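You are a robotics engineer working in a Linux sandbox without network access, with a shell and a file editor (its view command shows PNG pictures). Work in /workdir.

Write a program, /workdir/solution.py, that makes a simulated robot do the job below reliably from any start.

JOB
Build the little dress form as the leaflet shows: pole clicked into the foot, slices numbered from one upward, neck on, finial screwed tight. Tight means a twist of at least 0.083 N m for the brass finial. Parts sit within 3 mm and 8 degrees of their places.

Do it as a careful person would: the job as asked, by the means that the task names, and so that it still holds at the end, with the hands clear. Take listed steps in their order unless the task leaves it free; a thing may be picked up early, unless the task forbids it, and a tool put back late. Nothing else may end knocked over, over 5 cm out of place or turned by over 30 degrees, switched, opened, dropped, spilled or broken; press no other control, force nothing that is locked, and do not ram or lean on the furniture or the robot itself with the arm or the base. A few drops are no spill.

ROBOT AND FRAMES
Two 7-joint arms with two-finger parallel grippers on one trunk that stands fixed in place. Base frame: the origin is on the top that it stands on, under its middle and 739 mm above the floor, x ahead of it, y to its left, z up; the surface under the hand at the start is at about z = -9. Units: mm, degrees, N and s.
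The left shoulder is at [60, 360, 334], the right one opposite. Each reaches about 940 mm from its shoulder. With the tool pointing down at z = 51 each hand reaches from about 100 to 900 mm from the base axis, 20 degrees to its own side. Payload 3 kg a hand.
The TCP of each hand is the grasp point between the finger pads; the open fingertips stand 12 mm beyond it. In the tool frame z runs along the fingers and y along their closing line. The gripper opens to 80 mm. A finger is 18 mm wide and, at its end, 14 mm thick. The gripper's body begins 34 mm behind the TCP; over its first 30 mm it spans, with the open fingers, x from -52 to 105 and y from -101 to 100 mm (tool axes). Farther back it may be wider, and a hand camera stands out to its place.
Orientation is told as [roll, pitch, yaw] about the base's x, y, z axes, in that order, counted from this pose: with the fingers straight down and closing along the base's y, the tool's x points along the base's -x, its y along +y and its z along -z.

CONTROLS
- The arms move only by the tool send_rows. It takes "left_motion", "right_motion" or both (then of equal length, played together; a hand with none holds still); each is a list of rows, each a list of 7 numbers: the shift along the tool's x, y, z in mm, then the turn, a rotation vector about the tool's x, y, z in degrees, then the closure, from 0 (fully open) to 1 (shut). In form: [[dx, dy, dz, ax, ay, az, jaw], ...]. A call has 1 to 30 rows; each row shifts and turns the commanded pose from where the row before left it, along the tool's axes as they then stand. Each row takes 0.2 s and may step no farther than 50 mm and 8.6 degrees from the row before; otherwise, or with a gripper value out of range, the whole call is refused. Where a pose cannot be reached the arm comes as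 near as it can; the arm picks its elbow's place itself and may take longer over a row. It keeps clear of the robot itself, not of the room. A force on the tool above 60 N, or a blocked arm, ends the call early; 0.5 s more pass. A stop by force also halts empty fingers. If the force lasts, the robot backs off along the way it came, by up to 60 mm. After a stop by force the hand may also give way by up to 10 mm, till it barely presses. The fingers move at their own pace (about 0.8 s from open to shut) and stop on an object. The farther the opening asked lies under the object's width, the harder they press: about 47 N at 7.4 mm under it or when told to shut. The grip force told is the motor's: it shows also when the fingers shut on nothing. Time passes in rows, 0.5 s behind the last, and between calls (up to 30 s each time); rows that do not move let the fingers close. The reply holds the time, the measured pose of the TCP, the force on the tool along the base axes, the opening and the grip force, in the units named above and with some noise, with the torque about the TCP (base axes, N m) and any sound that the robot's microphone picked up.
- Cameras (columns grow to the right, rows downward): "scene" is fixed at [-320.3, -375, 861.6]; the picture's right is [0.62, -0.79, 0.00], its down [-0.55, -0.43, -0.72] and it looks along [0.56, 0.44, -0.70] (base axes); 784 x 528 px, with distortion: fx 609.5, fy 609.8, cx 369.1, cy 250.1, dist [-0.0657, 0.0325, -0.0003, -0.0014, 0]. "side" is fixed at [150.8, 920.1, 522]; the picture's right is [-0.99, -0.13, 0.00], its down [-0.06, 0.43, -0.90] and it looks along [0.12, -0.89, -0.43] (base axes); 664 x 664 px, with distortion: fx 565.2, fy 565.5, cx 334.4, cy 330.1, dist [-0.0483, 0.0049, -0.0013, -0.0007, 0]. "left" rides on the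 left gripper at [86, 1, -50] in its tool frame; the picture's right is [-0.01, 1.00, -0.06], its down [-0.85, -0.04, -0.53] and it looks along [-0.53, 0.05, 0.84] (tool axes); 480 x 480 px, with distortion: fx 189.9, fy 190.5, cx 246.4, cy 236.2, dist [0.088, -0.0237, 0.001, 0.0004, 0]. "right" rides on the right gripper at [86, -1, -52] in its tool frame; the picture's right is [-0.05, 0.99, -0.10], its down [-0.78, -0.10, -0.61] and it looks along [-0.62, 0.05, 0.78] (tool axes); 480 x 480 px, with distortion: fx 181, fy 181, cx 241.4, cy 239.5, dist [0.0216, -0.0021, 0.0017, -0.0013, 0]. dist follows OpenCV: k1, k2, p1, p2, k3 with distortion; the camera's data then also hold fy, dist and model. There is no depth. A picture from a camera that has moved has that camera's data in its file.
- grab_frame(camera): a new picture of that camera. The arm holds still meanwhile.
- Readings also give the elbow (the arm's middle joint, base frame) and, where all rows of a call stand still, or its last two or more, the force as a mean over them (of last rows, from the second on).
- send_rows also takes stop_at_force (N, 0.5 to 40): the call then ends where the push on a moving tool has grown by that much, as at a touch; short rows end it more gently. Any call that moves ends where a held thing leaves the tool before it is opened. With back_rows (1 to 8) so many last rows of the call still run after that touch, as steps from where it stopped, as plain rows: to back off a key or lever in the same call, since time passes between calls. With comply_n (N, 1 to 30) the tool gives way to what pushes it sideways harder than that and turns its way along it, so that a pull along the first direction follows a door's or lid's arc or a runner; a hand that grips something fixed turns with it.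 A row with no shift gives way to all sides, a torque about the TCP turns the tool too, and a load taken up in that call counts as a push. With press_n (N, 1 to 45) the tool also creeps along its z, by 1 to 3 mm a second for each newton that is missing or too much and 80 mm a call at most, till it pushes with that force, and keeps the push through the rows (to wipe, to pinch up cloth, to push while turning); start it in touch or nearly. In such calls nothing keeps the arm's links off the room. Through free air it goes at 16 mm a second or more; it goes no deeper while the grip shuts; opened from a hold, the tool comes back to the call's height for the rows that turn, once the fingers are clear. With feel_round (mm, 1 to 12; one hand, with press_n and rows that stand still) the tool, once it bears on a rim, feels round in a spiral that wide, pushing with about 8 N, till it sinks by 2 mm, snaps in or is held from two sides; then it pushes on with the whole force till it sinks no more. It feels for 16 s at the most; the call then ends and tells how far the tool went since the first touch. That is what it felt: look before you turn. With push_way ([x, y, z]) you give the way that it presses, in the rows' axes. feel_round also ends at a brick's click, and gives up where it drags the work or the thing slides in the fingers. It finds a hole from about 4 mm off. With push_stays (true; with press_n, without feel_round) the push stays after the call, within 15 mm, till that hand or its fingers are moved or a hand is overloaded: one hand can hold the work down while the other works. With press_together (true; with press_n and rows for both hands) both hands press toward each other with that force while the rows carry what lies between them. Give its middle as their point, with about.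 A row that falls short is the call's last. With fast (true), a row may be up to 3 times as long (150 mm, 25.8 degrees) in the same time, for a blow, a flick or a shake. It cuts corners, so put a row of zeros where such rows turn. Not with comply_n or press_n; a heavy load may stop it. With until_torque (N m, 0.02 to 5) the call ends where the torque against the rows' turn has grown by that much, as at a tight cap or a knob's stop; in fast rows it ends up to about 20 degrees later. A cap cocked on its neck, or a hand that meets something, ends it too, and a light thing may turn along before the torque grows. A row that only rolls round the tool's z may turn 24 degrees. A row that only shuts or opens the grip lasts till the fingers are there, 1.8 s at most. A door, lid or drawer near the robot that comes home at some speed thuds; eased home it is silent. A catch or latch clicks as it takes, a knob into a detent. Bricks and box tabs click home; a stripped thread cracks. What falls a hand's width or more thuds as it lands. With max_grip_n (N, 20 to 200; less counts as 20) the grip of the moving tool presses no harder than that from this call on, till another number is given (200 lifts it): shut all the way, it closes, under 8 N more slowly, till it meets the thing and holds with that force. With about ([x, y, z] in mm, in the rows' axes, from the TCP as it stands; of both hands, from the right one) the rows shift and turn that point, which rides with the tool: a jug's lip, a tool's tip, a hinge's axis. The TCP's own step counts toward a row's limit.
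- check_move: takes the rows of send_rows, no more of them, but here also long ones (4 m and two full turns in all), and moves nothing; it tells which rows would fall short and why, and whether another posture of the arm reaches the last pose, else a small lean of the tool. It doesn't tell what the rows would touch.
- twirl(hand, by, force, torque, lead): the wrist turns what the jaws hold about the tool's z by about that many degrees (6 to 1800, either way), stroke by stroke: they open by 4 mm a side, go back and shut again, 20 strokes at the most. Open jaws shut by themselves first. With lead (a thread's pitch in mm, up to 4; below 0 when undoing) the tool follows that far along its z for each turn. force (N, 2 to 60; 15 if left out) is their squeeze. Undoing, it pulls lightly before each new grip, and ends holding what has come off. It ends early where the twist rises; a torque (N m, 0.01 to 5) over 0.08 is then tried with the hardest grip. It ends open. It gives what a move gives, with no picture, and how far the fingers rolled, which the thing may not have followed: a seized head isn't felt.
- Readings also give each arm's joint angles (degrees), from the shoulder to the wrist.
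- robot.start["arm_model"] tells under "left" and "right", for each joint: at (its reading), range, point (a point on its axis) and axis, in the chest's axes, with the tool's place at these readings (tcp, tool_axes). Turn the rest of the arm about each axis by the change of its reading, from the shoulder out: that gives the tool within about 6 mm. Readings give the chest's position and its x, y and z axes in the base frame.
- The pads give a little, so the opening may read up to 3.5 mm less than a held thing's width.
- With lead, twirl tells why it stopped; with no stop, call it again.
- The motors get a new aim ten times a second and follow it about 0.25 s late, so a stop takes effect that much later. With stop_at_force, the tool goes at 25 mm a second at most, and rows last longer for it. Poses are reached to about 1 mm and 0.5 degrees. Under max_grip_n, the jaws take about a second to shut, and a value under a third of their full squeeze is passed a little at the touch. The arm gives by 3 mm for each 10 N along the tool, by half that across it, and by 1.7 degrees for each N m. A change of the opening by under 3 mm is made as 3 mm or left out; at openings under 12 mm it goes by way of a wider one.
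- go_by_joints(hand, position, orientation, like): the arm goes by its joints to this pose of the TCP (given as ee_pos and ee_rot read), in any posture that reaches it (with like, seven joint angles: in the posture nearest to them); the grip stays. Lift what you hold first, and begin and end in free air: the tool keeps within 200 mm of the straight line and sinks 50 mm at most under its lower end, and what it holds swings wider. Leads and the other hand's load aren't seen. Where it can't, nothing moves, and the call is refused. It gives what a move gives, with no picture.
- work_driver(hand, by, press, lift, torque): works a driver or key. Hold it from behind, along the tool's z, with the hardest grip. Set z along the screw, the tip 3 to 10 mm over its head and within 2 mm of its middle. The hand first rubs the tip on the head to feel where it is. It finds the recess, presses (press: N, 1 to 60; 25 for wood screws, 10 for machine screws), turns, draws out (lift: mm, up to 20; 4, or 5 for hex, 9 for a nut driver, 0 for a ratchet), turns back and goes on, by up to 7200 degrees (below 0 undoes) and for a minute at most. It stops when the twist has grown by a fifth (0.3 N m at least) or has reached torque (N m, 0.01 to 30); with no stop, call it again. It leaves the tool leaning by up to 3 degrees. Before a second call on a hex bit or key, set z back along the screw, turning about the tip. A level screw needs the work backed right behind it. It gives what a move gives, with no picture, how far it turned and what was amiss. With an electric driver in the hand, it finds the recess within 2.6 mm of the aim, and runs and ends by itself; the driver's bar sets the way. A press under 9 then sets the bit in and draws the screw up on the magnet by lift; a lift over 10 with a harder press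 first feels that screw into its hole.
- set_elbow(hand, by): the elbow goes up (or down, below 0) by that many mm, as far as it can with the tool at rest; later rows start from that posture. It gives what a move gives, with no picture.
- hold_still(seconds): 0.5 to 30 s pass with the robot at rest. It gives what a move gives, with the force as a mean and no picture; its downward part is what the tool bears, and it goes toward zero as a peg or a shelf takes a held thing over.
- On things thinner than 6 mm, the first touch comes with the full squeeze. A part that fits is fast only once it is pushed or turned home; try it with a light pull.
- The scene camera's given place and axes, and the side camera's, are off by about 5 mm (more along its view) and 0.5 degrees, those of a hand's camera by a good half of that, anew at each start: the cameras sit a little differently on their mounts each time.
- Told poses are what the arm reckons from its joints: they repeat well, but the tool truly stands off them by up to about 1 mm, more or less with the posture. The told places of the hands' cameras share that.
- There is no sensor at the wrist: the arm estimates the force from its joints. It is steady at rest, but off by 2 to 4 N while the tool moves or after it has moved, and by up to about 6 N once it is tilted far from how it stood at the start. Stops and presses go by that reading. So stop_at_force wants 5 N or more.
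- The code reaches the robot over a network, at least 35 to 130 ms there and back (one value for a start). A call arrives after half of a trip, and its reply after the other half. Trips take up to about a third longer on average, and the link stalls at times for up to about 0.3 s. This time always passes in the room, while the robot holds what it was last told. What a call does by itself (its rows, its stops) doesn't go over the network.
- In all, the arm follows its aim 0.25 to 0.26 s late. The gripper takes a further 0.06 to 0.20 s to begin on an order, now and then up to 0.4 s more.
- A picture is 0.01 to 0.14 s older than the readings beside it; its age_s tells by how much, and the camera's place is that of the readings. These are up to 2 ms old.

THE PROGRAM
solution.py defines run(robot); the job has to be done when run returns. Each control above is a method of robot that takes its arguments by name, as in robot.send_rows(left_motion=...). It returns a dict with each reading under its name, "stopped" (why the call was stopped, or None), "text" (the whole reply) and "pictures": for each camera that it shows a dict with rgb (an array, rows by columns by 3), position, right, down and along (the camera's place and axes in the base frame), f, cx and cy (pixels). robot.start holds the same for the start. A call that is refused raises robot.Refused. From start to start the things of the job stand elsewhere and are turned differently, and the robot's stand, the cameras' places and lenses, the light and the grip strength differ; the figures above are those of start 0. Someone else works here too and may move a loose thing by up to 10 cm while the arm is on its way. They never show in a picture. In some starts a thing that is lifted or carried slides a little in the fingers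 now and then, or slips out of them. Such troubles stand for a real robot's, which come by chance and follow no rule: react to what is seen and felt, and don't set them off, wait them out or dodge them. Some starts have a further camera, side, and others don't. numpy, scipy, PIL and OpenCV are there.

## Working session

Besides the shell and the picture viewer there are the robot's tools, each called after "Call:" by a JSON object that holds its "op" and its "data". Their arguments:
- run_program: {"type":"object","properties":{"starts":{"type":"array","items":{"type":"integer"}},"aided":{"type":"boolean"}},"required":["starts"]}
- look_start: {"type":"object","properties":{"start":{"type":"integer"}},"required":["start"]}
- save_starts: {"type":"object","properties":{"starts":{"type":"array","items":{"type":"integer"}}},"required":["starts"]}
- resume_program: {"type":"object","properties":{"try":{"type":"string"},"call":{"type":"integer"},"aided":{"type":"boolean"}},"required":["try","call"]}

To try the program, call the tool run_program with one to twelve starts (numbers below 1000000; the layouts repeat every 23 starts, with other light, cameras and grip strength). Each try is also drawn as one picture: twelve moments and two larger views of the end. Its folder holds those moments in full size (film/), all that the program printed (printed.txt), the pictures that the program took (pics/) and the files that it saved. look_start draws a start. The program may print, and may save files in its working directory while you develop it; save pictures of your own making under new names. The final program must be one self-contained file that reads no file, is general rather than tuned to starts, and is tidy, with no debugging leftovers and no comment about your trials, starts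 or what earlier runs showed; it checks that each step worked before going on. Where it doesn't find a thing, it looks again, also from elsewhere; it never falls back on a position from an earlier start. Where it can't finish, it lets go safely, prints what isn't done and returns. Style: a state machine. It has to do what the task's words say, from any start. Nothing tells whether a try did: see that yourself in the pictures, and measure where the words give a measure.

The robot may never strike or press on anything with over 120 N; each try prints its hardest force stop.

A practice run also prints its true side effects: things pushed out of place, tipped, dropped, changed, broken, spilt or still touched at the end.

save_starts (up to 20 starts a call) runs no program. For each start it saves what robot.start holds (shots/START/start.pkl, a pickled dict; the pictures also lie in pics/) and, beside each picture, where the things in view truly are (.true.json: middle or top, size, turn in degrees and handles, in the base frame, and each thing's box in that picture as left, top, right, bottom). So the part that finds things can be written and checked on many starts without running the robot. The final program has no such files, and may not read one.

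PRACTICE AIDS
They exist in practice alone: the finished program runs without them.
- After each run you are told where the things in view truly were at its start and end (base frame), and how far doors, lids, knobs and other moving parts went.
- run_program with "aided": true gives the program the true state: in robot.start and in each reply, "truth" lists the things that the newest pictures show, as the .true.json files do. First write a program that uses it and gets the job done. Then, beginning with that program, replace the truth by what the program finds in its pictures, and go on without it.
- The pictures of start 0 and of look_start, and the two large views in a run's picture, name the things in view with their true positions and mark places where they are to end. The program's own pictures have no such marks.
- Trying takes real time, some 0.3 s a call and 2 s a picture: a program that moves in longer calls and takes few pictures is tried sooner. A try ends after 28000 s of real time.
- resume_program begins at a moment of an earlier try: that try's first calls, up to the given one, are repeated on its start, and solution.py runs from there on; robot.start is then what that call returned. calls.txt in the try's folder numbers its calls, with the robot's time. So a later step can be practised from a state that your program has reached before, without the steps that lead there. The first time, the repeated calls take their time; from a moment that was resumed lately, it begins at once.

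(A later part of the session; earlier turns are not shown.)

```bash
cd /workdir && cat src/60_job.py
```

```text
# ---------------------------------------------------------------- the job

class State(Enum):
    SURVEY = auto()    # look the bench over and find everything on it
    FETCH = auto()     # take up the next part
    SET_DOWN = auto()  # lay it on a free spot, so that it can be taken better
    LINE_UP = auto()   # bring it over the form
    LOWER = auto()     # put it into the foot, over the pole or onto the stud
    REGRIP = auto()    # take a new hold of the pole or the finial where it stands on the form
    CLICK = auto()     # push the pole home
    SCREW = auto()     # run the finial down its thread by one stroke
    TIGHTEN = auto()   # twist it on, and feel whether it is tight
    INSPECT = auto()   # let go, and see that the part sits in its place
    RECOVER = auto()   # get the hand free after a step went wrong
    LEAVE = auto()     # let go and take the hands away
    DONE = auto()


FASTENING = {"pole": State.CLICK, "finial": State.SCREW}

# Slices that narrow upward by so many mm a side squeeze out of a hard grip on their sides, or even out of a light one.
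TAPERED, STEEP = 2.5, 6.0

# Where the left hand looks from, as position and roll, pitch and yaw; the right hand mirrors it.
OUTLOOKS = np.array([(400, 300, 250, 0, 0, 60), (340, 60, 240, 0, 20, 0), (380, 300, 240, 0, -20, -90),
                     (380, 40, 230, 0, 35, -90), (340, 140, 250, 0, 15, -180)], float)


class Builder:
    """The state machine. Each state's method does its step, checks it, and names the next state."""

    PATIENCE = 18  # setbacks with one part
    TIGHT = 0.083  # N m
    DOUBT, CROSSTALK = 0.03, 0.06  # how far a feel of the twist may be off, in N m and in N m for each N of sideways push

    def __init__(self, robot):
        self.link = Link(robot)
        self.arms = [Arm(side, self.link) for side in ("left", "right")]
        self.room = Room([arm.chain.shoulder for arm in self.arms])
        for arm, other in zip(self.arms, self.arms[::-1]):
            arm.room, arm.other = self.room, other
        self.count = self.surveys = 0
        self.setbacks = self.slips = 0  # with the present part
        self.twists = []       # the least twist that the finial can have had, stroke by stroke
        self.tried = []        # the grips used on the present part
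        self.fastened = set()  # the parts that were felt to be fast
        self.way = None        # the tool's poses from over the form down onto it
        self.axis = DOWN       # the finial's pose in the tool's frame while it is turned

    @property
    def part(self):
        return ORDER[self.count]

    @property
    def form(self):
        return self.room.things["form"]

    @property
    def slippery(self):
        """Whether the present part, lying face up, is best taken by its bottom edge."""
        return taper(self.part) > (TAPERED if self.slips else STEEP)

    def run(self, state=State.SURVEY):
        while state is not State.DONE:
            try:
                if self.setbacks > self.PATIENCE and state is not State.RECOVER:
                    state = State.LEAVE
                state = getattr(self, state.name.lower())()
            except (Trouble, self.link.robot.Refused, ArithmeticError, LookupError, ValueError, cv2.error) as trouble:
                print(f"{state.name}: {trouble}")
                self.setbacks += 1
                state = {State.LEAVE: State.DONE, State.RECOVER: State.LEAVE}.get(state, State.RECOVER)
        left = ORDER[self.count:]
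        print("Not done: " + ", ".join(map(title, left)) if left else "The dress form is built.")

    def next_part(self):
        self.count, self.tried = self.count + 1, []
        self.setbacks = self.slips = 0
        self.form.shape = form_shape(self.count)
        return State.FETCH if self.count < len(ORDER) else State.LEAVE

    def tour(self):
        """Pictures of the bench from both hands, from somewhat other places each time."""
        chance, views = np.random.default_rng(self.surveys), []
        for arm in (self.arm, self.arm.other):
            arm.other.stow()
            if not arm.held:
                arm.set_jaws(80)
            for outlook in OUTLOOKS + bool(self.surveys) * chance.uniform(-1, 1, OUTLOOKS.shape) * [50, 50, 10, 0, 5, 20]:
                outlook = outlook * [1, arm.outward, 1, 1, 1, arm.outward]
                T = tool_pose(outlook[:3] + 30 * UP * bool(self.count), outlook[3:])
                q, gaps, _ = arm.postures([[T]])
                if gaps[0] > 10:
                    arm.travel(T, q[0, 0])
                    views.append(arm.look(arm.held))
        self.surveys += 1
        return views

    def survey(self):
        if not self.surveys:
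            for arm in self.arms:
                arm.rise(max(0, 380 - arm.aim[2, 3]))
        views = self.tour()
        take_stock(views, self.room, self.count)
        body = self.room.things.pop(self.part, None)
        if self.arm.held:
            return State.LINE_UP
        if not (body and body.upright):  # what looks like a tumbled part may be something else
            height = find_mounted(self.part, best_views(views, self.form.world(SEATS[self.part] * UP), 5), self.form)
            if height < 12 and self.part in FASTENING.keys() - self.fastened:
                return State.REGRIP
            if height < 3:
                return self.next_part()
        if body is None and self.part not in FASTENING:
            body = find_perched(self.part, views, self.room)
        if body is None:
            raise Trouble(f"{title(self.part)} is neither in its place nor to be seen elsewhere")
        self.room.things[self.part] = body
        return State.FETCH

    def holds(self, body):
        """The kinds of hold for a part, the surest first. One that has just been used twice in vain comes last."""
        holds = [Hold.SIDES, Hold.SNUG] + [Hold.WALL] * (body.name in SLICES)
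        if self.slippery and body.upright:
            holds = [Hold.LOW, Hold.WALL, *holds[:2]] if taper(body.name) > STEEP else [Hold.LOW, *holds]
        return sorted(holds, key=lambda hold: [grip.hold for grip in self.tried[-2:]] == [hold] * 2)

    def fetch(self):
        body = self.room.things.get(self.part)
        if body is None:
            return State.SURVEY
        grip = next(filter(None, (choose_grip(self.arms, self.room, body, hold, self.tried) for hold in self.holds(body))), None)
        if grip is None:
            raise Trouble(f"no hand can get at {title(body.name)}")
        self.arm = arm = grip.arm
        arm.other.stow()
        arm.set_jaws(grip.opening)
        arm.travel(way_down(grip.tool(body))[0], grip.q)
        if not recognise(body, arm.look(), self.room.others(body.name), spread(2, 0.3, 0.5, 3)):
            raise Trouble(f"{title(body.name)} is not where it was")
        free, lifted, down = way_down(grip.tool(body))
        self.tried.append(grip)
        if arm.clearance(arm.chain.follow([arm.q], [down])[0], grip.opening, [body.name])[0] < -3:
            raise Trouble(f"the {arm.side} arm has no room to come down to {title(body.name)}")
        arm.slide(lifted)
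        touch = 4.5 * (grip.hold is Hold.WALL)  # a fingertip goes on till it bears in the hole
        if arm.ease_down(moved(down, -touch * UP)) and arm.T[2, 3] > down[2, 3] + 2.5:
            raise Trouble(f"the fingers met something on the way to {title(body.name)}")
        gentle = taper(body.name) * body.T[2, 2] > TAPERED and grip.hold in (Hold.SIDES, Hold.SNUG)
        if not arm.clasp(min(body.breadth, grip.opening - 4) - 11, arm.LIGHT if gentle else arm.HARD):
            raise Trouble(f"the fingers missed {title(body.name)}")
        arm.held = body.at(inv(arm.T) @ body.T)
        if arm.slide(lifted, 10) or arm.slide(free) or not arm.gripping:
            self.slips += 1
            raise Trouble(f"{title(body.name)} did not come up")
        del self.room.things[body.name]
        self.check_load()
        return State.LINE_UP

    def check_load(self):
        """Sees how the part lies in the fingers, and gives the view."""
        view = self.arm.look()
        held = study_load(self.arm.held, view) if self.arm.gripping else None
        if held is None:
            raise Trouble(f"{title(self.part)} is not in the fingers as it should be")
        self.arm.held = held
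        return view

    def line_up(self):
        arm = self.arm
        arm.other.stow()
        ways = mount_ways(arm, self.form, arm.held)
        q, gaps, costs = arm.postures(ways, opening=arm.release)
        costs = strain(gaps, costs) + np.abs(q[:, 0] - arm.q).max(1) / 100
        if np.isinf(costs.min()) or not can_mount(arm.held):
            return State.SET_DOWN
        k = costs.argmin()
        arm.travel(ways[k][0], q[k, 0])
        view = self.check_load()
        if not study_form(self.form, self.count, view, [arm.held.at(view.tool @ arm.held.T), *self.room.others("form")]):
            self.setbacks += 1
            return State.SURVEY
        self.way = mount_ways(arm, self.form, arm.held)[k]
        if turn_between(ways[k][1], self.way[1]) > 12:
            self.setbacks += 1
            return State.LINE_UP
        if arm.slide(moved(self.way[1], 12 * UP)):
            raise Trouble(f"{title(self.part)} did not get over the form")
        return State.LOWER

    def lower(self):
        """Where the part comes down on a rim, it is lifted a little and tried at spots round about."""
        arm, (_, entry, deep), depth = self.arm, self.way, -1
        rim, inside, beyond = {"pole": (0, 14, 3), "finial": (0, 1, 3)}.get(self.part, (TIP - SHOULDER, 20, 0))
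        self.link.sounds = ""
        ring = apply(pose(angles=(0, 0, 30 * self.setbacks)), disc(0.8 + 0.6 * (self.setbacks % 2), 0, 5))
        for shift in np.vstack([np.zeros((2, 3)), ring]):
            arm.slide_exactly(moved(entry, shift + (3 - depth) * UP))
            arm.slide(moved(deep, shift - beyond * UP), 3, stop_at_force=7)
            depth = entry[2, 3] - arm.T[2, 3]
            if DEBUG: print("   lowered %.1f" % depth, shift[:2], "off", (arm.T @ arm.held.T - entry @ arm.held.T)[:2, 3])
            if not arm.gripping or depth < rim - 4:
                break
            if depth > inside:
                self.axis = arm.held.T
                awry = self.part == "pole" and (tilt_of(arm.T) > 12 or not 135 < arm.held.T[2, 3] / arm.held.scale < 150)
                return State.REGRIP if awry else FASTENING.get(self.part, State.INSPECT)
            arm.rise(3)
        raise Trouble(f"{title(self.part)} did not go onto the form")

    def regrip(self):
        arm, name = self.arm, self.part
        point = self.form.world((SHOULDER + (14.5 if name == "finial" else -15)) * UP)
        if arm.held:
            arm.let_go()
            arm.slide(arm.aim @ pose(-30 * UP))
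        if norm(arm.T[:3, 3] - point) < 20 and tilt_of(arm.T) < 6:
            arm.roll(-arm.roll_room(-1), 20)
        else:
            ways = [[tool_pose(point + rise * UP, (0, 0, yaw)) for rise in (50, 0)] for yaw in range(0, 360, 30)]
            arm.other.stow()
            _, k, q = cheapest(arm, ways, np.zeros(len(ways)), 44)
            if k is None:
                self.arm = arm.other
                raise Trouble(f"no room for the {arm.side} hand over the form")
            arm.set_jaws(44)
            arm.travel(ways[k][0], q)
        tool = tool_pose(point, (0, 0, yaw_of(arm.aim @ DOWN)))
        if arm.slide(tool, 5, stop_at_force=7):
            raise Trouble(f"the fingers met something on the way to {title(name)}")
        if not arm.clasp(0, 30 if name == "finial" and len(self.twists) < 20 else arm.HARD):
            raise Trouble(f"the fingers missed {title(name)}")
        self.axis = DOWN
        return FASTENING[name]

    def click(self):
        arm, rest = self.arm, self.arm.aim
        arm.held = None
        while "snap" not in self.link.sounds and arm.aim[2, 3] > rest[2, 3] - 35:
            missing = 54 - arm.reading("wrist_force")[2]
            if missing < 3 or arm.rise(-min(6, missing / 4), 2):
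                break
        pushed = arm.reading("wrist_force")[2]
        arm.slide(moved(rest, (arm.T[2, 3] - rest[2, 3]) * UP), 5)
        if "snap" not in self.link.sounds and pushed < 48:
            raise Trouble("the pole did not click")
        self.fastened.add("pole")
        return State.INSPECT

    def screw(self):
        """A finial that has just felt tight is turned slowly, lest the foot turn along with it."""
        arm, step = self.arm, 3 if self.twists and self.twists[-1] > self.TIGHT else 8
        arm.held = None
        arm.rise(-2)
        arm.roll(min(arm.roll_room(1) - 10, arm.MOST_ROWS * step), step, self.axis, until_torque=0.2)
        return State.TIGHTEN

    def tighten(self):
        """The twist on the finial is the torque that goes when the fingers open. It has to be felt twice."""
        arm = self.arm
        arm.rise(arm.T[2, 3] - arm.aim[2, 3])
        arm.roll(8, 2, self.axis)
        force, torque = arm.reading("wrist_force"), arm.reading("wrist_torque")
        arm.set_jaws(arm.width + 12)
        doubt = self.DOUBT + self.CROSSTALK * norm((force - arm.reading("wrist_force"))[:2])
        self.twists.append((torque - arm.reading("wrist_torque"))[2] - doubt)
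        if DEBUG: print("   twist %.2f/%.2f" % (self.twists[-1] + doubt, doubt), arm.reading("wrist_force"), arm.T[:3, 3], arm.q[6])
        if sum(twist > self.TIGHT for twist in self.twists[-4:]) > 1:
            print(f"The finial has taken a twist of at least {sorted(self.twists[-4:])[-2]:.2f} N m.")
            self.fastened.add("finial")
            return State.INSPECT
        if not len(self.twists) % 25:
            self.setbacks += 3
            raise Trouble("the finial does not get tight")
        arm.rise(6)
        return State.REGRIP

    def inspect(self):
        arm, form = self.arm, self.form
        arm.let_go()
        arm.rise(form.world((TIP + (50 if self.part == "finial" else 34)) * UP)[2] - arm.aim[2, 3])
        if find_mounted(self.part, [arm.look()], form) > 3:
            raise Trouble(f"{title(self.part)} is not to be seen in its place")
        return self.next_part()

    def set_down(self):
        arm = self.arm
        tool, q = choose_rest(arm, self.room, self.slippery and arm.held.T[2, 2] < 0)
        free, lifted, down = way_down(tool)
        arm.travel(free, q)
        if not arm.slide(lifted, 5, stop_at_force=7):
            arm.ease_down(down)
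        body = arm.held.at(down @ arm.held.T)
        arm.let_go()
        arm.slide(moved(lifted, max(0, arm.T[2, 3] - down[2, 3]) * UP))
        arm.slide(free)
        self.setbacks += 1
        return self.refind(body.at(pose([*body.T[:2, 3], self.room.board[2, 3]], (0, 0, yaw_of(body.T)))))

    def refind(self, body):
        """Looks whether a part lies about where the hand left it."""
        view = self.arm.look()
        if body.name in SLICES:
            body.T = read_marks(view, [body.name], body.T, body.scale, 30, span(60, 5))[body.name][1]
            settle(body, [view], self.room)
        if not recognise(body, view, self.room.others(body.name), spread(3, 0.3, 0.5, 5)):
            return State.SURVEY
        self.room.things[body.name] = body
        return State.FETCH

    def recover(self):
        arm = self.arm
        self.link.call("hold_still", seconds=1)
        if arm.held and arm.gripping:
            self.room.things.pop(self.part, None)
            arm.withdraw(45)
            return State.LINE_UP if self.setbacks % 3 else State.SET_DOWN
        arm.let_go()
        arm.withdraw(40)
        arm.set_jaws(70)
        body = self.room.things.get(self.part)
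        return self.refind(body.at(body.T)) if body else State.SURVEY

    def leave(self):
        arm = self.arm
        if arm.held and arm.gripping:
            try:
                self.set_down()
            except Trouble:
                arm.rise(self.room.board[2, 3] - arm.held.at(arm.T @ arm.held.T).outline[:, 2].min(), 5, stop_at_force=6)
        arm.let_go()
        arm.withdraw(40)
        arm.stow()
        arm.other.stow()
        return State.DONE


def run(robot):
    Builder(robot).run()
```

```bash
cd /workdir && ls runs/066_start1122 runs/066_start1122/film && cat runs/066_start1122/printed.txt && cat runs/066_start1129/printed.txt; ls runs/066_start1122/pics | wc -l; ls -d runs/* | head -5; ls runs/*.png 2>/dev/null | tail -3
```

```text
runs/066_start1122:
calls.txt
film
film.png
pics
printed.txt
solution.py

runs/066_start1122/film:
00_0s.png
01_27s.png
02_77s.png
03_105s.png
04_132s.png
05_157s.png
06_195s.png
07_230s.png
08_291s.png
09_365s.png
10_428s.png
11_503s.png
FETCH: the fingers met something on the way to slice 1
FETCH: slice 7 did not come up
FETCH: slice 7 did not come up
FETCH: the fingers met something on the way to slice 7
FETCH: the fingers met something on the way to slice 7
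FETCH: no hand can get at slice 7
FETCH: the fingers met something on the way to slice 7
FETCH: no hand can get at slice 7
FETCH: no hand can get at slice 7
FETCH: no hand can get at slice 7
FETCH: no hand can get at slice 7
FETCH: no hand can get at slice 7
FETCH: no hand can get at slice 7
FETCH: the fingers met something on the way to slice 7
FETCH: no hand can get at slice 7
FETCH: no hand can get at slice 7
FETCH: no hand can get at slice 7
FETCH: no hand can get at slice 7
FETCH: no hand can get at slice 7
FETCH: no hand can get at slice 7
Not done: slice 7, slice 8, the neck, the finial
FETCH: the finial is not where it was
REGRIP: the fingers missed the finial
The finial has taken a twist of at least 0.09 N m.
The dress form is built.
138
runs/003_start0
runs/004_start0
runs/005_start0
runs/006_start0
runs/007_start0
```

```bash
cd /workdir && cat src/55_grips.py
```

```text
# ---------------------------------------------------------------- choosing grips

class Hold(Enum):
    SIDES = auto()  # across the part
    SNUG = auto()   # across it, with the fingers barely open because there is little room beside it
    LOW = auto()    # across a slice's bottom edge, which needs room under it
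    WALL = auto()   # with one fingertip's corner in a slice's hole and the other on its end


def taper(name):
    """By how much a slice narrows toward its top, at each side."""
    return SEAMS[name - 1][1] - SEAMS[name][1] if name in SLICES else 0


def cross_grips(name, low):
    if name in SLICES:
        height, skews, shifts = (2.7, span(10, 10), span(21, 3)) if low else (7.5, span(30, 10), span(12, 12))
        ways = [((shift, 0, height), side + skew, abs(skew) / 2 + abs(shift) / 3)
                for side, skew, shift in product((0, 180), skews, shifts)]
    elif name == "pole":
        ways = [((0, 0, 136 - lower), turn, turn % 180 / 15 + lower / 9)
                for turn in range(0, 360, 90) for lower in range(0, 97, 12)]
    else:
        ways = [((0, 0, 7.5), turn, 0) for turn in range(0, 360, 15)]
    for (point, turn, cost), pitch in product(ways, span(162, 9)):
        pads = tool_pose(point, (0, 0, turn)) @ pose(angles=(0, pitch, 0))
        cost += np.interp(pitch, [-162, -135, -60, 0, 60, 153, 162], [140, 90, 24, 0, 10, 70, 100])
        yield pads, 2 * np.abs((SHAPES[name].outline - point) @ pads[:3, 1]).max(), cost


def wall_grips(name):
    narrowing = SEAMS[name][0] < SEAMS[name - 1][0]
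    for flip, end, side, pitch in product((0, 180), (0, 180), (90, -90), np.outer((1, -1), np.arange(18, 46, 4.5)).flat):
        roll = 12 if narrowing != bool(flip) else 7
        width = (SHAPES[name].outline[:, 0].max() - HOLE[0]) / np.cos(np.radians(roll))
        rim = pose(SLICE_HEIGHT / 2 * UP, (flip, 0, end)) @ pose((HOLE[0], 0, SLICE_HEIGHT / 2), (0, roll, 0))
        corner = tool_pose((width / 2, 0, -2.5), (0, 0, side)) @ pose((-3.2 / np.tan(np.radians(2 * pitch)), 0, 0), (0, pitch, 0))
        yield rim @ corner @ pose((9 * np.sign(pitch), 0, -6)), width, abs(pitch - 27) / 9


@cache
def grips(name, hold):
    """Ways to hold a part: the pads' poses in its frame, its widths between them, and how awkward each way is."""
    ways = wall_grips(name) if hold is Hold.WALL else cross_grips(name, hold is Hold.LOW)
    return [np.array(column) for column in zip(*ways)]


def finger_dip(room, tools, opening, rim=3.0):
    """How far the fingers at each tool pose would come below a hair's breadth over the floor."""
    fingers = np.vstack([finger_balls(opening), finger_balls(opening - 14)])
    middles = apply_each(tools, fingers[:, :3])
    return (room.floor(middles, rim) + 1.3 + fingers[:, 3] - middles[..., 2]).max(1).clip(min=0)


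def reaches_under(body, tools):
    """Whether at each tool pose both fingertips come lower than a slice's underside, near its middle."""
    tips = body.local(apply_each(tools, corners(span(9, 3), [-body.breadth / 2, body.breadth / 2], [12])))
    return ((tips[..., 2] < -2) & (np.abs(tips[..., 0]) < 13)).reshape(len(tools), -1, 2).any(1).all(1)


def way_down(tool):
    """The tool's poses from free air down to a grip."""
    lifted = moved(tool, (0, 0, 32))
    return [lifted @ pose((0, 0, -30)), lifted, tool]


class Grip(NamedTuple):
    arm: Arm
    hold: Hold
    pads: np.ndarray  # in the part's frame
    opening: float
    q: np.ndarray  # the posture in free air over the part
    direct: bool   # whether the part can go straight onto the form with it

    def tool(self, body):
        tool = body.T @ self.pads @ PAD
        return moved(tool, (0, 0, finger_dip(self.arm.room, tool[None], self.opening)[0]))


def mount_ways(arm, form, held):
    """For each way round that a held part fits the form: the tool's poses to look from, at the entry, and at depth."""
    entry = SOCKET if held.name == "pole" else TIP
    depth = 3 if held.name == "finial" else min(26 + held.T[2, 3] - tilt_of(held.T) / 4,
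                                                 (entry - SEATS[held.name] - 1) * form.scale)
    aside = held.shape.outline[:, 0].max() + 24
    ways = []
    for turn in range(0, 360, 30 if held.name == "finial" else 180):
        tool = form.T @ pose((0, 0, entry * form.scale), (0, 0, turn)) @ inv(held.T)
        back = tool[:3, :3] @ arm.eye.mount[:3, 3] * [-1, -1, 0]
        ways.append([moved(tool, aside * back / norm(back) + [0, 0, 14]), tool, moved(tool, (0, 0, -depth))])
    return ways


def strain(gaps, costs):
    """What it costs to take ways with these clearances."""
    return np.where(gaps > 3, costs + np.maximum(8 - gaps, 0) / 2, np.inf)


def mount_costs(arm, form, loads, opening):
    """How awkward it is to put a part on the form, for each way that the hand may hold it."""
    fitting = [can_mount(held) for held in loads]
    if not any(fitting):
        return np.inf
    ways = np.array([mount_ways(arm, form, held) for held in loads])
    _, gaps, costs = arm.postures(ways.reshape(-1, 3, 4, 4), opening=opening, other_q=arm.other.park_q)
    return np.where(fitting, strain(gaps, costs).reshape(len(loads), -1).min(1), np.inf)


def by_wall(held):
    return held.name in SLICES and abs(held.T[1, 0]) > 0.85


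def can_mount(held):
    """A slice's hole must be free, and the finial has to be turned, so it must lie along the tool."""
    return not by_wall(held) and held.T[2, 2] < -np.cos(np.radians(4 if held.name == "finial" else 75))


def choose_grip(arms, room, body, hold, shunned=()):
    """The handiest grip on a part, if possible one with which it can go straight onto the form; None if there is none."""
    pads, widths, costs = grips(body.name, hold)
    skip = [body.name] if hold is Hold.WALL else []
    pads = pads.copy()
    pads[:, :3, 3] *= body.scale
    widths = widths * body.scale
    openings = widths.round(1) + 5 if hold in (Hold.WALL, Hold.SNUG) else np.minimum(np.ceil(widths / 4 + 3) * 4, 80)
    tools = body.T @ pads @ PAD
    slants = np.degrees(np.arccos(-tools[:, 2, 2].clip(-1, 1)))
    costs = costs + slants / 12 + sum(8 * (np.abs(pads - grip.pads)[:, :3, :3].max((1, 2)) < 0.3) for grip in shunned)
    if hold is Hold.WALL:
        costs += 3 * (room.floor(tools[:, :3, 3]) < body.T[2, 3] - 3)  # an end that overhangs may tip away
    usable = (slants < 50) & (np.abs(tools[:, 2, 1]) < 0.4) & (widths < 74)
    batches = []
    for opening in np.unique(openings[usable]):
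        which = np.flatnonzero(usable & (openings == opening))
        dips = finger_dip(room, tools[which], opening, rim=5.5 if hold is Hold.LOW else 3)
        tools[which, 2, 3] += dips
        costs[which] += dips ** 2 / 3
        deep = reaches_under(body, tools[which]) if hold is Hold.LOW else dips < (1 if skip else 6.5)
        for arm in arms:
            clear = which[deep & (arm.hand_gaps(tools[which], opening, skip) > 3)]
            clear = clear[np.argsort(costs[clear])]
            batches += [(costs[clear[k]] + arm.reluctance(body), arm, opening, clear[k:k + 16]) for k in range(0, len(clear), 16)]
    best, least = None, np.inf
    for bound, arm, opening, which in sorted(batches, key=lambda batch: batch[0]):
        if bound > least - 2:
            break
        q, gaps, swivels = arm.postures([way_down(tool) for tool in tools[which]], opening=opening, skip=skip,
                                        other_q=arm.other.park_q)
        totals = arm.reluctance(body) + costs[which] + strain(gaps, swivels)
        fair = totals < least
        if fair.any():
            loads = [body.at(inv(tool) @ body.T) for tool in tools[which[fair]]]
            onward = np.full(len(which), np.inf)
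            onward[fair] = mount_costs(arm, room.things["form"], loads, opening)
            totals += np.minimum(onward, 20)
            k = totals.argmin()
            if totals[k] < least:
                best, least = Grip(arm, hold, pads[which[k]], opening, q[k, 0], np.isfinite(onward[k])), totals[k]
    return best


def cheapest(arm, ways, costs, opening):
    """Of ways that are each worth a cost, the best that an arm can take: its cost, its number and its first posture."""
    order, best = np.argsort(costs), (np.inf, None, None)
    order = order[arm.hand_gaps(np.array(ways)[order, -1], opening) > 3]
    for which in np.split(order, range(24, len(order), 24)):
        if not len(which) or costs[which[0]] > best[0] - 2:
            break
        q, gaps, swivels = arm.postures([ways[k] for k in which], opening=opening)
        totals = np.take(costs, which) + strain(gaps, swivels)
        if totals.min() < best[0]:
            best = totals.min(), which[totals.argmin()], q[totals.argmin(), 0]
    return best


def resting_places(arm, room, ledge):
    """Poses from which the hand's load could go straight onto the form, each with a cost. On a ledge, half a slice overhangs."""
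    if arm.held.name == "pole":
        return [(room.things["holder"].T @ pose(4 * UP, (0, 0, turn)), 0) for turn in (0, 180)]
    if ledge:
        depth, length = BOARD[:2] * room.scale - 5
        places = [pose(spot) for spot in corners([depth, -depth], span(length - 30, 30), [0])]
        places += [pose(spot, (0, 0, 90)) for spot in corners(span(depth - 25, 20), [length, -length], [0])]
    else:
        places = [pose(spot) for spot in corners(span(80, 40), span(270, 45), [0])]
    places = room.board @ places
    spots = places[:, :3, 3]
    space = np.min([body.gap(spots + 8 * UP) for body in room.things.values()], 0)
    cramp = np.maximum(130 - room.gaps(spots[:, None] + 140 * UP, np.zeros(1)), 0)
    cramp += 3 * np.maximum(75 - space, 0) + norm(spots - arm.T[:3, 3], axis=1) / 5 + 1000 * (space < 48)
    handy = (k for k in np.argsort(cramp)
             if (grip := choose_grip((arm, arm.other), room, arm.held.at(places[k]), Hold.LOW if ledge else Hold.SIDES))
             and grip.direct)
    return [(places[k] @ pose(angles=(0, 0, turn)), cramp[k] / 10)
            for k in islice(handy, 8) for turn in range(0, 360, 180 if ledge else 45)]


def choose_rest(arm, room, ledge):
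    """Where the hand can lay its load down as upright as may be: the tool's pose, and a posture over it.

    A part that is held the wrong way up is let go on its edge, leaning so that it topples onto its underside.
    Failing that, it is laid down as it hangs under the hand.
    """
    held, opening = arm.held, arm.release
    slant = np.degrees(np.arccos(-held.T[2, 2].clip(-1, 1)))
    leans = [lean for lean in (0, 15, 28, 38, 48, 60, 70) if lean <= slant] + [slant] * int(slant > 70)
    tools, costs = [], []
    for (place, cost), lean in product(resting_places(arm, room, ledge), leans[:1] if held.name == "pole" else leans):
        axis = np.cross(UP, (place @ inv(held.T))[:3, 2])
        body = held.at(place.copy())
        body.T[:3, :3] = Rotation.from_rotvec(lean * axis / max(norm(axis), 1e-9), degrees=True).as_matrix() @ place[:3, :3]
        tool = moved(body.T, (place[2, 3] - body.outline[:, 2].min()) * UP) @ inv(held.T)
        for drop in (0, 8, 16, 26, 38, 52, 70) if tilt_of(tool) > 40 else (0,):
            tools.append(moved(tool, drop * UP))
            costs.append(cost + lean / 2 + 50 * (lean > 70) + drop / 2 + turn_between(arm.T, tool) / 60)
    tools = [moved(tool, dip * UP) for tool, dip in zip(tools, finger_dip(room, np.array(tools), opening))]
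    _, k, q = cheapest(arm, [way_down(tool) for tool in tools], costs, opening)
    if k is None and ledge:
        return choose_rest(arm, room, False)
    if k is None:
        raise Trouble(f"no place to lay {title(held.name)} down")
    return tools[k], q


def title(name):
    return f"slice {name}" if name in SLICES else f"the {name}"
```

```bash
cd /workdir && cat src/50_room.py; cat src/20_shapes.py
```

```text
# ---------------------------------------------------------------- the room and the ways through it

class Trouble(Exception):
    """A step did not go as it should."""


def block(name, xs, ys, zs, T=np.eye(4)):
    return Body(name, Shape([Solid(corners(xs, ys, zs))]), T)


class Room:
    """What is known of everything that the arms have to keep clear of."""

    GIVE = 3.0  # surfaces count as this much lower, so that fingertips may come down close to them

    def __init__(self, shoulders):
        self.things = {}
        self.table, self.board, self.scale = 0.0, None, 1.0
        self.plates = [(shoulder + [-30, 0, -333], (132, 98)) for shoulder in shoulders]
        post = Shape([Solid(disc(55, -20, 16), disc(52, 64, 16)),
                      Solid(corners([-115, 66], [-28, 28], [86, 101]), disc(32, 64, 16)),
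                      Solid(disc(20, 100, 16), disc(20, 700, 16) - [150, 0, 0])])
        base = Shape([Solid(disc(104, -333, 32), disc(104, -185, 32), disc(75, -155, 32))])
        self.stand = [Body("stand", post, np.eye(4))] + [Body("stand", base, pose(shoulder)) for shoulder in shoulders] + [
            block("plate", [-a, a], [-b, b], [-20, -self.GIVE], pose(top)) for top, (a, b) in self.plates]
        self.around = [block("bench", [100, 800], [-700, 700], [-20, 195]),
                       Body("bench", Shape([Solid(corners([500, 800], [-700, 700], [195]),
                                                  corners([550, 800], [-700, 700], [275]))]), np.eye(4)),
                       block("wall", [-800, 800], [-900, -490], [-20, 1200]),
                       block("shelf", [330, 900], [-900, 900], [790, 1200])]

    def furnish(self, board, scale):
        """Sets the table, the walls and the shelf by the work board. Its x points away from the robot."""
        self.board, self.scale, self.table = board, scale, board[2, 3] - BOARD[2] * scale
        depth, length = BOARD[:2] * scale
        self.around = [block("table", [-900, 900], [-1200, 1200], [-200, -BOARD[2] * scale - self.GIVE], board),
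                       block("board", [-depth, depth], [-length, length], [-20, -self.GIVE], board),
                       block("wall", [-900, 900], [-1200, -635], [-20, 1200], board),
                       block("wall", [350, 900], [-1200, 1200], [-20, 1200], board),
                       block("shelf", [20, 900], [-1200, 1200], [795, 1200], board)]

    def others(self, name):
        return [body for other, body in self.things.items() if other != name]

    def over_board(self, points, rim):
        return (np.abs(apply(inv(self.board), points)[..., :2]) < BOARD[:2] * self.scale + rim).all(-1)

    def near_board(self, points, rim):
        """Those of the points that lie on the board or within a rim round it, and not inside the robot."""
        outside = np.all([body.gap(points + 30 * UP) > -10 for body in self.stand if body.name == "stand"], 0)
        return points[self.over_board(points, rim) & outside]

    def floor(self, points, rim=3.0):
        """The height of the table, board or plate under each point, their rims taken so much farther out."""
        heights = np.full(points.shape[:-1], self.table)
        heights[self.over_board(points, rim)] = self.board[2, 3]
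        for top, size in self.plates:
            heights[(np.abs(points - top)[..., :2] < np.add(size, rim)).all(-1)] = top[2]
        return heights

    def gaps(self, middles, radii, skip=()):
        """The least gap between each set of balls and the room."""
        bodies = self.stand + self.around + [body for name, body in self.things.items() if name not in skip]
        return np.min([body.gap(middles, radii).min(-1) for body in bodies], 0)


class Arm:
    """One arm: its readings, its moves, and the planning of them."""

    MARGIN = 16.0
    MOST_ROWS = 30  # in one call
    LIGHT, HARD = 20, 200  # limits of the squeeze, in N
    SWIVELS = (0, 20, -20, 40, -40, 60, -60)

    def __init__(self, side, link):
        self.side, self.link = side, link
        self.outward = 1 if side == "left" else -1
        start = link.readings
        chest = pose(start["chest position"])
        chest[:3, :3] = np.transpose(start["chest axes"])
        self.chain = Chain(start["arm_model"][side], chest)
        self.eye = Eye(start["pictures"][side], self.T)
        self.palm = palm_balls(self.eye.mount[:3, 3])
        self.aim, self.opening = self.T, 80.0
        self.held = None  # the body in the fingers, with its pose in the tool's frame
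        self.room = self.other = None
        self.refused = []  # postures to which the robot has found no way
        self.park = tool_pose((480, 350 * self.outward, 450))
        self.park_q = self.chain.solve([self.park])[0][0]

    def reading(self, name):
        return np.array(self.link.readings[f"{self.side}_{name}"], float)

    @property
    def T(self):
        return tool_pose(self.reading("ee_pos"), self.reading("ee_rot"))

    @property
    def q(self):
        return self.reading("joint angles")

    @property
    def width(self):
        return float(self.reading("width"))

    @property
    def gripping(self):
        return self.width > 6 and self.reading("finger_force") > 5

    @property
    def release(self):
        """The opening at which the fingers are clear of what they grip."""
        return min(80, self.width + (6 if self.held and by_wall(self.held) else 14))

    @property
    def stowed(self):
        return np.abs(self.q - self.park_q).max() < 10

    # planning

    def reluctance(self, body):
        """What it costs to use this arm rather than the other one."""
        return 1.5 * self.stowed + (body.T[1, 3] * self.outward < 0)

    def hand(self, opening=None):
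        """Balls that cover the hand as it is, with its load, or else bare at a given opening."""
        groups = [finger_balls(self.width if opening is None else opening), self.palm]
        if self.held and opening is None:
            core = row_of(*self.held.world(np.outer([6, self.held.shape.height - 6], UP)), 12)
            groups.append(balls((self.held.outline, 0), (core, 5)))
        return np.vstack(groups)

    def hand_gaps(self, tools, opening, skip=()):
        """The least gap between the bare hand and the room, for each tool pose."""
        hand = self.hand(opening)
        return self.room.gaps(apply_each(tools, hand[:, :3]), hand[:, 3], skip)

    def clearance(self, q, opening=None, skip=(), other_q=None):
        """The least gap between this arm and anything else, itself included, for each posture."""
        middles, radii, links = self.chain.cover(q, self.hand(opening))
        moving = links >= 2
        gaps = self.room.gaps(middles[:, moving], (radii + 8 * (links < 6))[moving], skip)
        other_q = self.other.q if other_q is None else other_q
        theirs, sizes, _ = self.other.chain.cover(other_q[None], HAND_ROUGH)
        apart = cdist(middles.reshape(-1, 3), theirs[0]).reshape(len(q), len(radii), -1) - radii[:, None] - sizes
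        far, near = links >= 5, links <= 1
        own = norm(middles[:, far, None] - middles[:, None, near], axis=-1) - radii[far, None] - radii[near]
        return np.min([gaps, apart.min((1, 2)) - ROBOT_GAP, own.min((1, 2)) - ROBOT_GAP], 0)

    def postures(self, paths, **options):
        """For each path of tool poses: the best posture at each pose, its least clearance, and the cost of the swivel.

        The arm comes to the first pose by its joints, and goes on from there in rows.
        """
        paths = np.asarray(paths)
        best = np.zeros((*paths.shape[:2], 7)), np.full(len(paths), -99.0), np.zeros(len(paths))
        merit = np.full(len(paths), -99.0)
        for swivel in self.SWIVELS:
            cost = abs(swivel) / 8
            todo = np.flatnonzero(merit < self.MARGIN + 4 - cost)
            if not len(todo):
                break
            steps = [self.chain.solve(paths[todo, 0], swivel)]
            for goals in paths[todo, 1:].swapaxes(0, 1):
                steps.append(self.chain.follow(steps[-1][0], goals))
            q, spare = np.stack([step[0] for step in steps], 1), np.min([step[1] for step in steps], 0)
            good = spare > 1.5
            for refused in self.refused:
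                good &= (np.abs(q - refused)[..., 1:6].max(2) > 10).all(1)
            if good.any():
                todo, q, spare = todo[good], q[good], spare[good]
                gaps = self.clearance(q.reshape(-1, 7), **options).reshape(len(todo), -1).min(1)
                worth = np.minimum(gaps, self.MARGIN + 4) - cost - np.maximum(8 - spare, 0)
                better = worth > merit[todo]
                merit[todo[better]] = worth[better]
                for store, values in zip(best, (q, gaps, np.full(len(todo), cost))):
                    store[todo[better]] = values[better]
        return best

    def roll_room(self, way):
        """By how many degrees the tool can roll where it stands, clockwise (way 1) or back (way -1)."""
        chain, turns = self.chain, np.arange(10, 300, 10)
        q = self.q + np.outer(way * turns, np.eye(7)[6]) * np.sign(chain.axes[6] @ chain.tool[:3, 2])
        free = (np.minimum(q - chain.low, chain.high - q)[:, 6] > 20) & (self.clearance(q, 50, ["form"]) > 5)
        return 10 * np.append(free, False).argmin()

    def stations(self, ends, breadth):
        """Clear postures over and around two end postures; a greater breadth gives more, and more varied ones."""
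        chance, poses = np.random.default_rng(breadth), []
        for T in self.chain.forward(ends):
            inward, yaw = np.array([340 - T[0, 3], -T[1, 3], 0]), yaw_of(T @ DOWN)
            for rise, share in product((0, 50, 110, 180, 260), (0, 0.3, 0.65)):
                if rise or share:
                    poses.append(moved(T if rise < 100 else tool_pose(T[:3, 3], (0, 0, yaw)), share * inward + [0, 0, rise]))
            for _ in range(40 * breadth):
                shift = chance.normal(0, 60, 3) + chance.random() * inward + [0, 0, chance.uniform(0, 260)]
                poses.append(tool_pose(T[:3, 3] + shift, (0, 0, yaw + chance.normal(0, 40))))
                poses.append(moved(T, chance.normal(0, 35, 3) + [0, 0, 30]))
        q, gaps, _ = self.postures(np.array([T for T in poses if T[2, 3] < 480])[:, None])
        return q[gaps > self.MARGIN, 0]

    def route(self, goal, barred, breadth=0):
        """Postures that lead from here to a goal posture with straight joint moves between them."""
        ends = np.array([self.q, goal])
        nodes = np.vstack([ends, self.stations(ends, breadth)])
        slack = np.minimum(self.clearance(nodes) - 3, self.MARGIN)
        costs = 25 + norm((nodes[:, None] - nodes) * [1, 1, 0.5, 1, 0.3, 0.3, 0.3], axis=-1)
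        for a, b in barred:
            costs[np.ix_(np.abs(nodes - a).max(1) < 6, np.abs(nodes - b).max(1) < 6)] = np.inf
        checked = set()
        while len(checked) < 400:
            lengths, before = dijkstra(costs, indices=0, return_predecessors=True)
            if np.isinf(lengths[1]):
                break
            path = [1]
            while path[0]:
                path.insert(0, before[path[0]])
            hops = set(zip(path, path[1:])) - checked
            if not hops:
                return nodes[path[1:]]
            for a, b in hops:
                share = np.linspace(0, 1, int(costs[a, b] / 2.5))
                least = np.minimum(slack[a] + 25 * share, slack[b] + 25 * (1 - share)).clip(max=self.MARGIN - 3)
                if (self.clearance(nodes[a] + share[:, None] * (nodes[b] - nodes[a])) < least).any():
                    costs[a, b] = np.inf
                checked.add((a, b))
        if breadth < 2:
            return self.route(goal, barred, breadth + 1)
        raise Trouble(f"no clear way for the {self.side} arm")

    # moving

    def travel(self, T, q=None):
        """Goes through free air to a tool pose."""
        if q is None:
            q, gaps, _ = self.postures([[T]])
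            if gaps[0] < 3:
                raise Trouble(f"no room for the {self.side} arm")
            q = q[0, 0]
        barred = []
        while len(barred) < 8:
            way = self.route(q, barred)
            for node, goal in zip(way, [*self.chain.forward(way)[:-1], T]):
                angles = Rotation.from_matrix((goal @ DOWN)[:3, :3]).as_euler("xyz", degrees=True)
                try:
                    reply = self.link.call("go_by_joints", hand=self.side, position=goal[:3, 3].tolist(),
                                           orientation=angles.tolist(), like=node.tolist())
                except self.link.robot.Refused:
                    barred.append((self.q, node))
                    break
                self.aim = self.T if reply["stopped"] else goal
                if reply["stopped"]:
                    raise Trouble(f"the {self.side} arm was stopped on its way: {reply['stopped']}")
            else:
                return
        self.refused.append(q)
        raise Trouble(f"the {self.side} arm was refused its way")

    def rows(self, rows, **options):
        """Sends rows of shift and turn at the present opening, and tells whether they were stopped or fell short."""
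        jaw = 1 - self.opening / 80
        for first in range(0, len(rows), self.MOST_ROWS):
            motion = [[*map(float, row), jaw] for row in rows[first:first + self.MOST_ROWS]]
            reply = self.link.call("send_rows", **{f"{self.side}_motion": motion}, **options)
            if reply["stopped"] or "out of reach" in reply["text"]:
                self.aim = self.T
                return True
            for row in motion:
                self.aim = self.aim @ nudge(np.r_[row[:3], np.radians(row[3:6])])
        return False

    def slide(self, T, step=20.0, **options):
        """Goes straight to a tool pose, and tells whether it was stopped on the way."""
        shift, turn = np.split(between(self.aim, T), 2)
        count = int(max(norm(shift) / step, np.degrees(norm(turn)) / 6)) + 1
        turned = Rotation.from_rotvec(np.arange(count)[:, None] * turn / count)
        return self.rows(np.c_[turned.inv().apply(shift / count), np.tile(np.degrees(turn) / count, (count, 1))], **options)

    def ease_down(self, T):
        """Comes down to a tool pose, slowly at the last, and tells whether it met something."""
        return self.slide(moved(T, 5 * UP), 5, stop_at_force=7) or self.slide(T, 1.5, stop_at_force=7)

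    def rise(self, height, step=20.0, **options):
        return self.slide(moved(self.aim, (0, 0, height)), step, **options)

    def withdraw(self, height):
        """Goes up, unless the hand is over everything already."""
        if self.aim[2, 3] < 260:
            self.rise(height)

    def slide_exactly(self, T):
        """Goes straight to a tool pose, and tries again while the readings put the tool or its load beside it."""
        point = self.held.T if self.held else np.eye(4)
        self.slide(T)
        for _ in range(2):
            if flat_gap(self.T @ point, T @ point) > 0.6:
                self.rise(3)
                self.slide(T)

    def roll(self, angle, step, axis=DOWN, **options):
        """Turns clockwise about the z of a pose in the tool's frame, and tells whether that was stopped."""
        shift, turn = np.split(between(np.eye(4), axis @ pose(angles=(0, 0, -np.sign(angle) * step)) @ inv(axis)), 2)
        return self.rows([np.r_[shift, np.degrees(turn)]] * int(abs(angle) / step), **options)

    def stow(self):
        if not self.stowed:
            self.travel(self.park, self.park_q)

    def set_jaws(self, opening, squeeze=HARD):
        self.opening = float(np.clip(opening, 0, 80))
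        self.rows(np.zeros((3, 6)), max_grip_n=squeeze)

    def clasp(self, opening, squeeze):
        """Shuts the fingers lightly, and harder only once they have met something. Tells whether they have."""
        self.set_jaws(opening, self.LIGHT)
        if self.gripping and squeeze > self.LIGHT:
            self.set_jaws(opening, squeeze)
        return self.gripping

    def let_go(self):
        if self.gripping:
            self.set_jaws(self.release)
        self.held = None

    def look(self, load=None):
        return View(self.link.robot.grab_frame(camera=self.side)["pictures"][self.side], self.eye, self.width, load)


class Link:
    """The robot, with its newest readings and the sounds that it has heard."""

    def __init__(self, robot):
        self.robot, self.readings, self.sounds = robot, dict(robot.start), ""

    def call(self, control, **arguments):
        reply = getattr(self.robot, control)(**arguments)
        self.readings.update(reply)
        self.sounds += str(reply.get("heard", ""))
        return reply


# ---------------------------------------------------------------- shapes, in mm at the nominal size

# The outlines of the printed digits in tenths of a millimetre, each with the ink on its left.
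DIGITS = {
    1: "-10,65 -40,44 -41,32 -38,29 -14,44 -10,42 -9,-41 -14,-46 -40,-48 -42,-61 -39,-65 43,-65 46,-60 44,-47 19,-46 "
       "16,-42 14,63",
    2: "-28,63 -40,51 -45,38 -44,33 -22,31 -11,45 3,48 14,42 16,28 9,14 -35,-28 -46,-46 -46,-62 -37,-65 44,-63 "
       "46,-49 42,-43 -8,-43 -13,-39 -11,-34 24,-5 38,13 44,32 38,54 30,62 13,69 -5,70",
    3: "-15,66 -28,61 -36,54 -44,35 -23,32 -15,44 -5,49 4,49 14,43 18,31 16,20 6,13 -12,10 -14,-5 15,-14 20,-21 "
       "20,-35 14,-44 2,-48 -14,-45 -25,-29 -44,-30 -47,-33 -39,-52 -26,-62 -11,-66 13,-66 35,-56 45,-40 46,-25 "
       "42,-14 33,-5 18,1 38,17 42,28 42,39 36,53 22,64 6,67",
    4: "8,69 1,63 -49,-15 -50,-34 -45,-38 8,-38 11,-43 11,-62 33,-64 36,-60 36,-40 52,-35 53,-21 51,-18 39,-18 "
       "35,-14 35,65 31,69; 9,38 10,-15 7,-18 -25,-17 -24,-10",
    5: "-37,68 -40,63 -44,-3 -23,-5 -8,2 7,2 18,-9 20,-25 16,-36 6,-44 -11,-43 -25,-29 -45,-31 -47,-35 -45,-42 "
       "-37,-54 -20,-63 4,-65 22,-61 36,-51 44,-37 47,-21 45,-3 37,11 23,21 1,24 -17,18 -17,44 -13,50 37,50 38,66 "
       "36,68",
    6: "-5,68 -25,61 -39,44 -46,14 -46,-18 -40,-41 -29,-56 -12,-65 10,-66 27,-60 41,-45 46,-25 43,-6 36,8 19,18 0,20 "
       "-20,11 -19,28 -12,42 -4,48 9,46 19,36 37,38 41,42 36,53 26,62 13,67; -2,1 12,-2 20,-18 16,-39 11,-44 2,-46 "
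       "-6,-45 -13,-40 -19,-25 -17,-8",
    7: "39,65 -42,65 -46,62 -46,49 -43,45 14,45 17,42 -19,-23 -26,-53 -24,-65 -7,-65 -2,-62 9,-13 41,45",
    8: "-22,66 -37,56 -45,40 -43,22 -28,3 -39,-4 -46,-16 -47,-39 -38,-55 -22,-63 -11,-66 21,-64 35,-55 44,-40 46,-27 "
       "43,-14 37,-4 26,5 40,21 42,43 35,56 21,65 -1,68; -11,-6 5,-5 16,-12 19,-32 12,-45 -6,-48 -18,-40 -21,-22 "
       "-18,-13; -6,50 8,49 16,37 14,21 4,14 -11,16 -18,25 -17,42",
}
# The form's half width and half depth where the slices meet, from the bottom up.
SEAMS = [(40.2, 25.4), (42.9, 27.1), (39.5, 25.4), (31.8, 21.5), (29.3, 20.2), (34.5, 24.3), (39.3, 27.0), (42.3, 23.4),
         (28.2, 15.8)]
BULGES = {2: [(41.7, 26.8, 7.3)], 6: [(36.9, 26.0, 7.3)], 8: [(42.8, 21.1, 5.8), (38.4, 18.2, 10.9)]}
SLICES = range(1, 9)
SLICE_HEIGHT = 14.55
HOLE = (8.9, 6.1)
BOARD = np.array([136.0, 328.0, 6.0])  # half depth, half length, thickness
HOLDER_ON_BOARD = np.array([89.0, -103.2, 0.0])


def slice_shape(number):
    """Odd slices are pale with dark ink, even ones dark with white ink. Each bears its underlined number twice."""
    rings = [(*SEAMS[number - 1], 0), *BULGES.get(number, []), (*SEAMS[number], SLICE_HEIGHT)]
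    digit = [np.array([[*map(int, point.split(",")), 0] for point in loop.split()]) / 10 + [0, 1.5, 0]
             for loop in DIGITS[number].split(";")]
    ink = [loop + [17.4, 0, SLICE_HEIGHT] for loop in [*digit, oblong(4.3, 0.95, 0) - [0, 8.1, 0]]]
    pale = number % 2
    marks = [(loop * [side, side, 1], -1 if pale else 1) for loop in ink for side in (1, -1)]
    return Shape([Solid(*[oval(*ring, 2.4) for ring in rings])], [(oblong(*HOLE, SLICE_HEIGHT), -pale), *marks],
                 oblong(*HOLE, 0))


SHAPES = {number: slice_shape(number) for number in SLICES}
INK = {number: Shape([], SHAPES[number].marks[1:]) for number in SLICES}
SHAPES["neck"] = Shape([Solid(disc(15.6, 0.2), disc(14.1, 16.7))], [(oblong(*HOLE, 16.7), -1)], oblong(*HOLE, 0.2))
SHAPES["finial"] = Shape([Solid(disc(13.2, 0.2), disc(13.2, 10.3), disc(5.5, 13.9)),
                          Solid(disc(5.5, 13.9), disc(7.7, 19.9), disc(7.4, 21.8), disc(1.8, 27.9))],
                         underside=disc(2.8, 0.2, 16))
SHAPES["foot"] = Shape([Solid(disc(51.2, 0.9), disc(51.2, 10.3), disc(17.9, 19.2)), Solid(disc(18.7, 33.4), disc(18.3, 54.2))],
                       [(oblong(8.7, 5.9, 54.2), -1)])
SHAPES["pole"] = Shape([Solid(oblong(8.36, 5.5, 0), oblong(8.36, 5.5, 155.9), oblong(6.55, 3.7, 157.7)),
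                        Solid(disc(2.55, 157.7, 16), disc(2.55, 167.2, 16))])
SHAPES["stud"] = Shape([Solid(disc(2.55, 160.5, 16), disc(2.55, 167.2, 16))])
SHAPES["holder"] = Shape([Solid(oblong(20.6, 17.7, 0), oblong(20.6, 17.7, 22.9))])
SHAPES["sheet"] = Shape([Solid(corners([0], [-210, 210], [3]), corners([150.5], [-210, 210], [263.7]), [[151, 0, 260]])])
SHAPES["leaflet"] = Shape([Solid(SHAPES["sheet"].points, corners([193], [-210, 210], [0]))])  # with the prop behind it
SHAPES["board"] = Shape([Solid(oblong(*BOARD[:2], -BOARD[2]), oblong(*BOARD[:2], 0))])

ORDER = ("pole", *SLICES, "neck", "finial")
SOCKET, SHOULDER, TIP = 54.2, 191.5, 201.0  # heights in the finished form
SEATS = {"pole": 33.8, **{name: SOCKET + 14.9 * k for k, name in enumerate(ORDER[1:-1])}, "finial": SHOULDER}
SHAPES["tip"] = Shape([Solid(solid.points.clip(min=[-9, -9, 115]) + SEATS["pole"] * UP) for solid in SHAPES["pole"].solids])


@cache
def form_shape(count):
    """The foot with so many parts in their places."""
    levels = [("foot", 0)] + [(name, SEATS[name]) for name in ORDER[:count]]
    top, height = levels[-1]
    return Shape([Solid(solid.points + [0, 0, z]) for name, z in levels for solid in SHAPES[name].solids],
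                 [(loop + [0, 0, height], shade) for loop, shade in SHAPES[top].marks[bool(count):]])


def hand_bodies(tool, opening):
    """The fingers and the palm, somewhat large, as they stand in the way of the hand's own camera."""
    return [Body("hand", FINGER, tool @ pose(angles=(0, 0, turn)) @ pose((0, opening / 2, 0))) for turn in (0, 180)] + [
        Body("hand", PALM, tool)]


FINGER = Shape([Solid(corners([-9.5, 9.5], [0, 15], [12.5, -7])),
                Solid(corners([-9.5, 9.5], [5, 16], [-5]), corners([-11, 11], [3, 28], [-36]))])
PAD = pose((0, 0, -6))  # the TCP, seen from the middle of the part of the pads that is used
PALM = Shape([Solid(corners([-21, 21], [-103, 103], [-33]), corners([-33, 33], [-103, 103], [-90]))])
```

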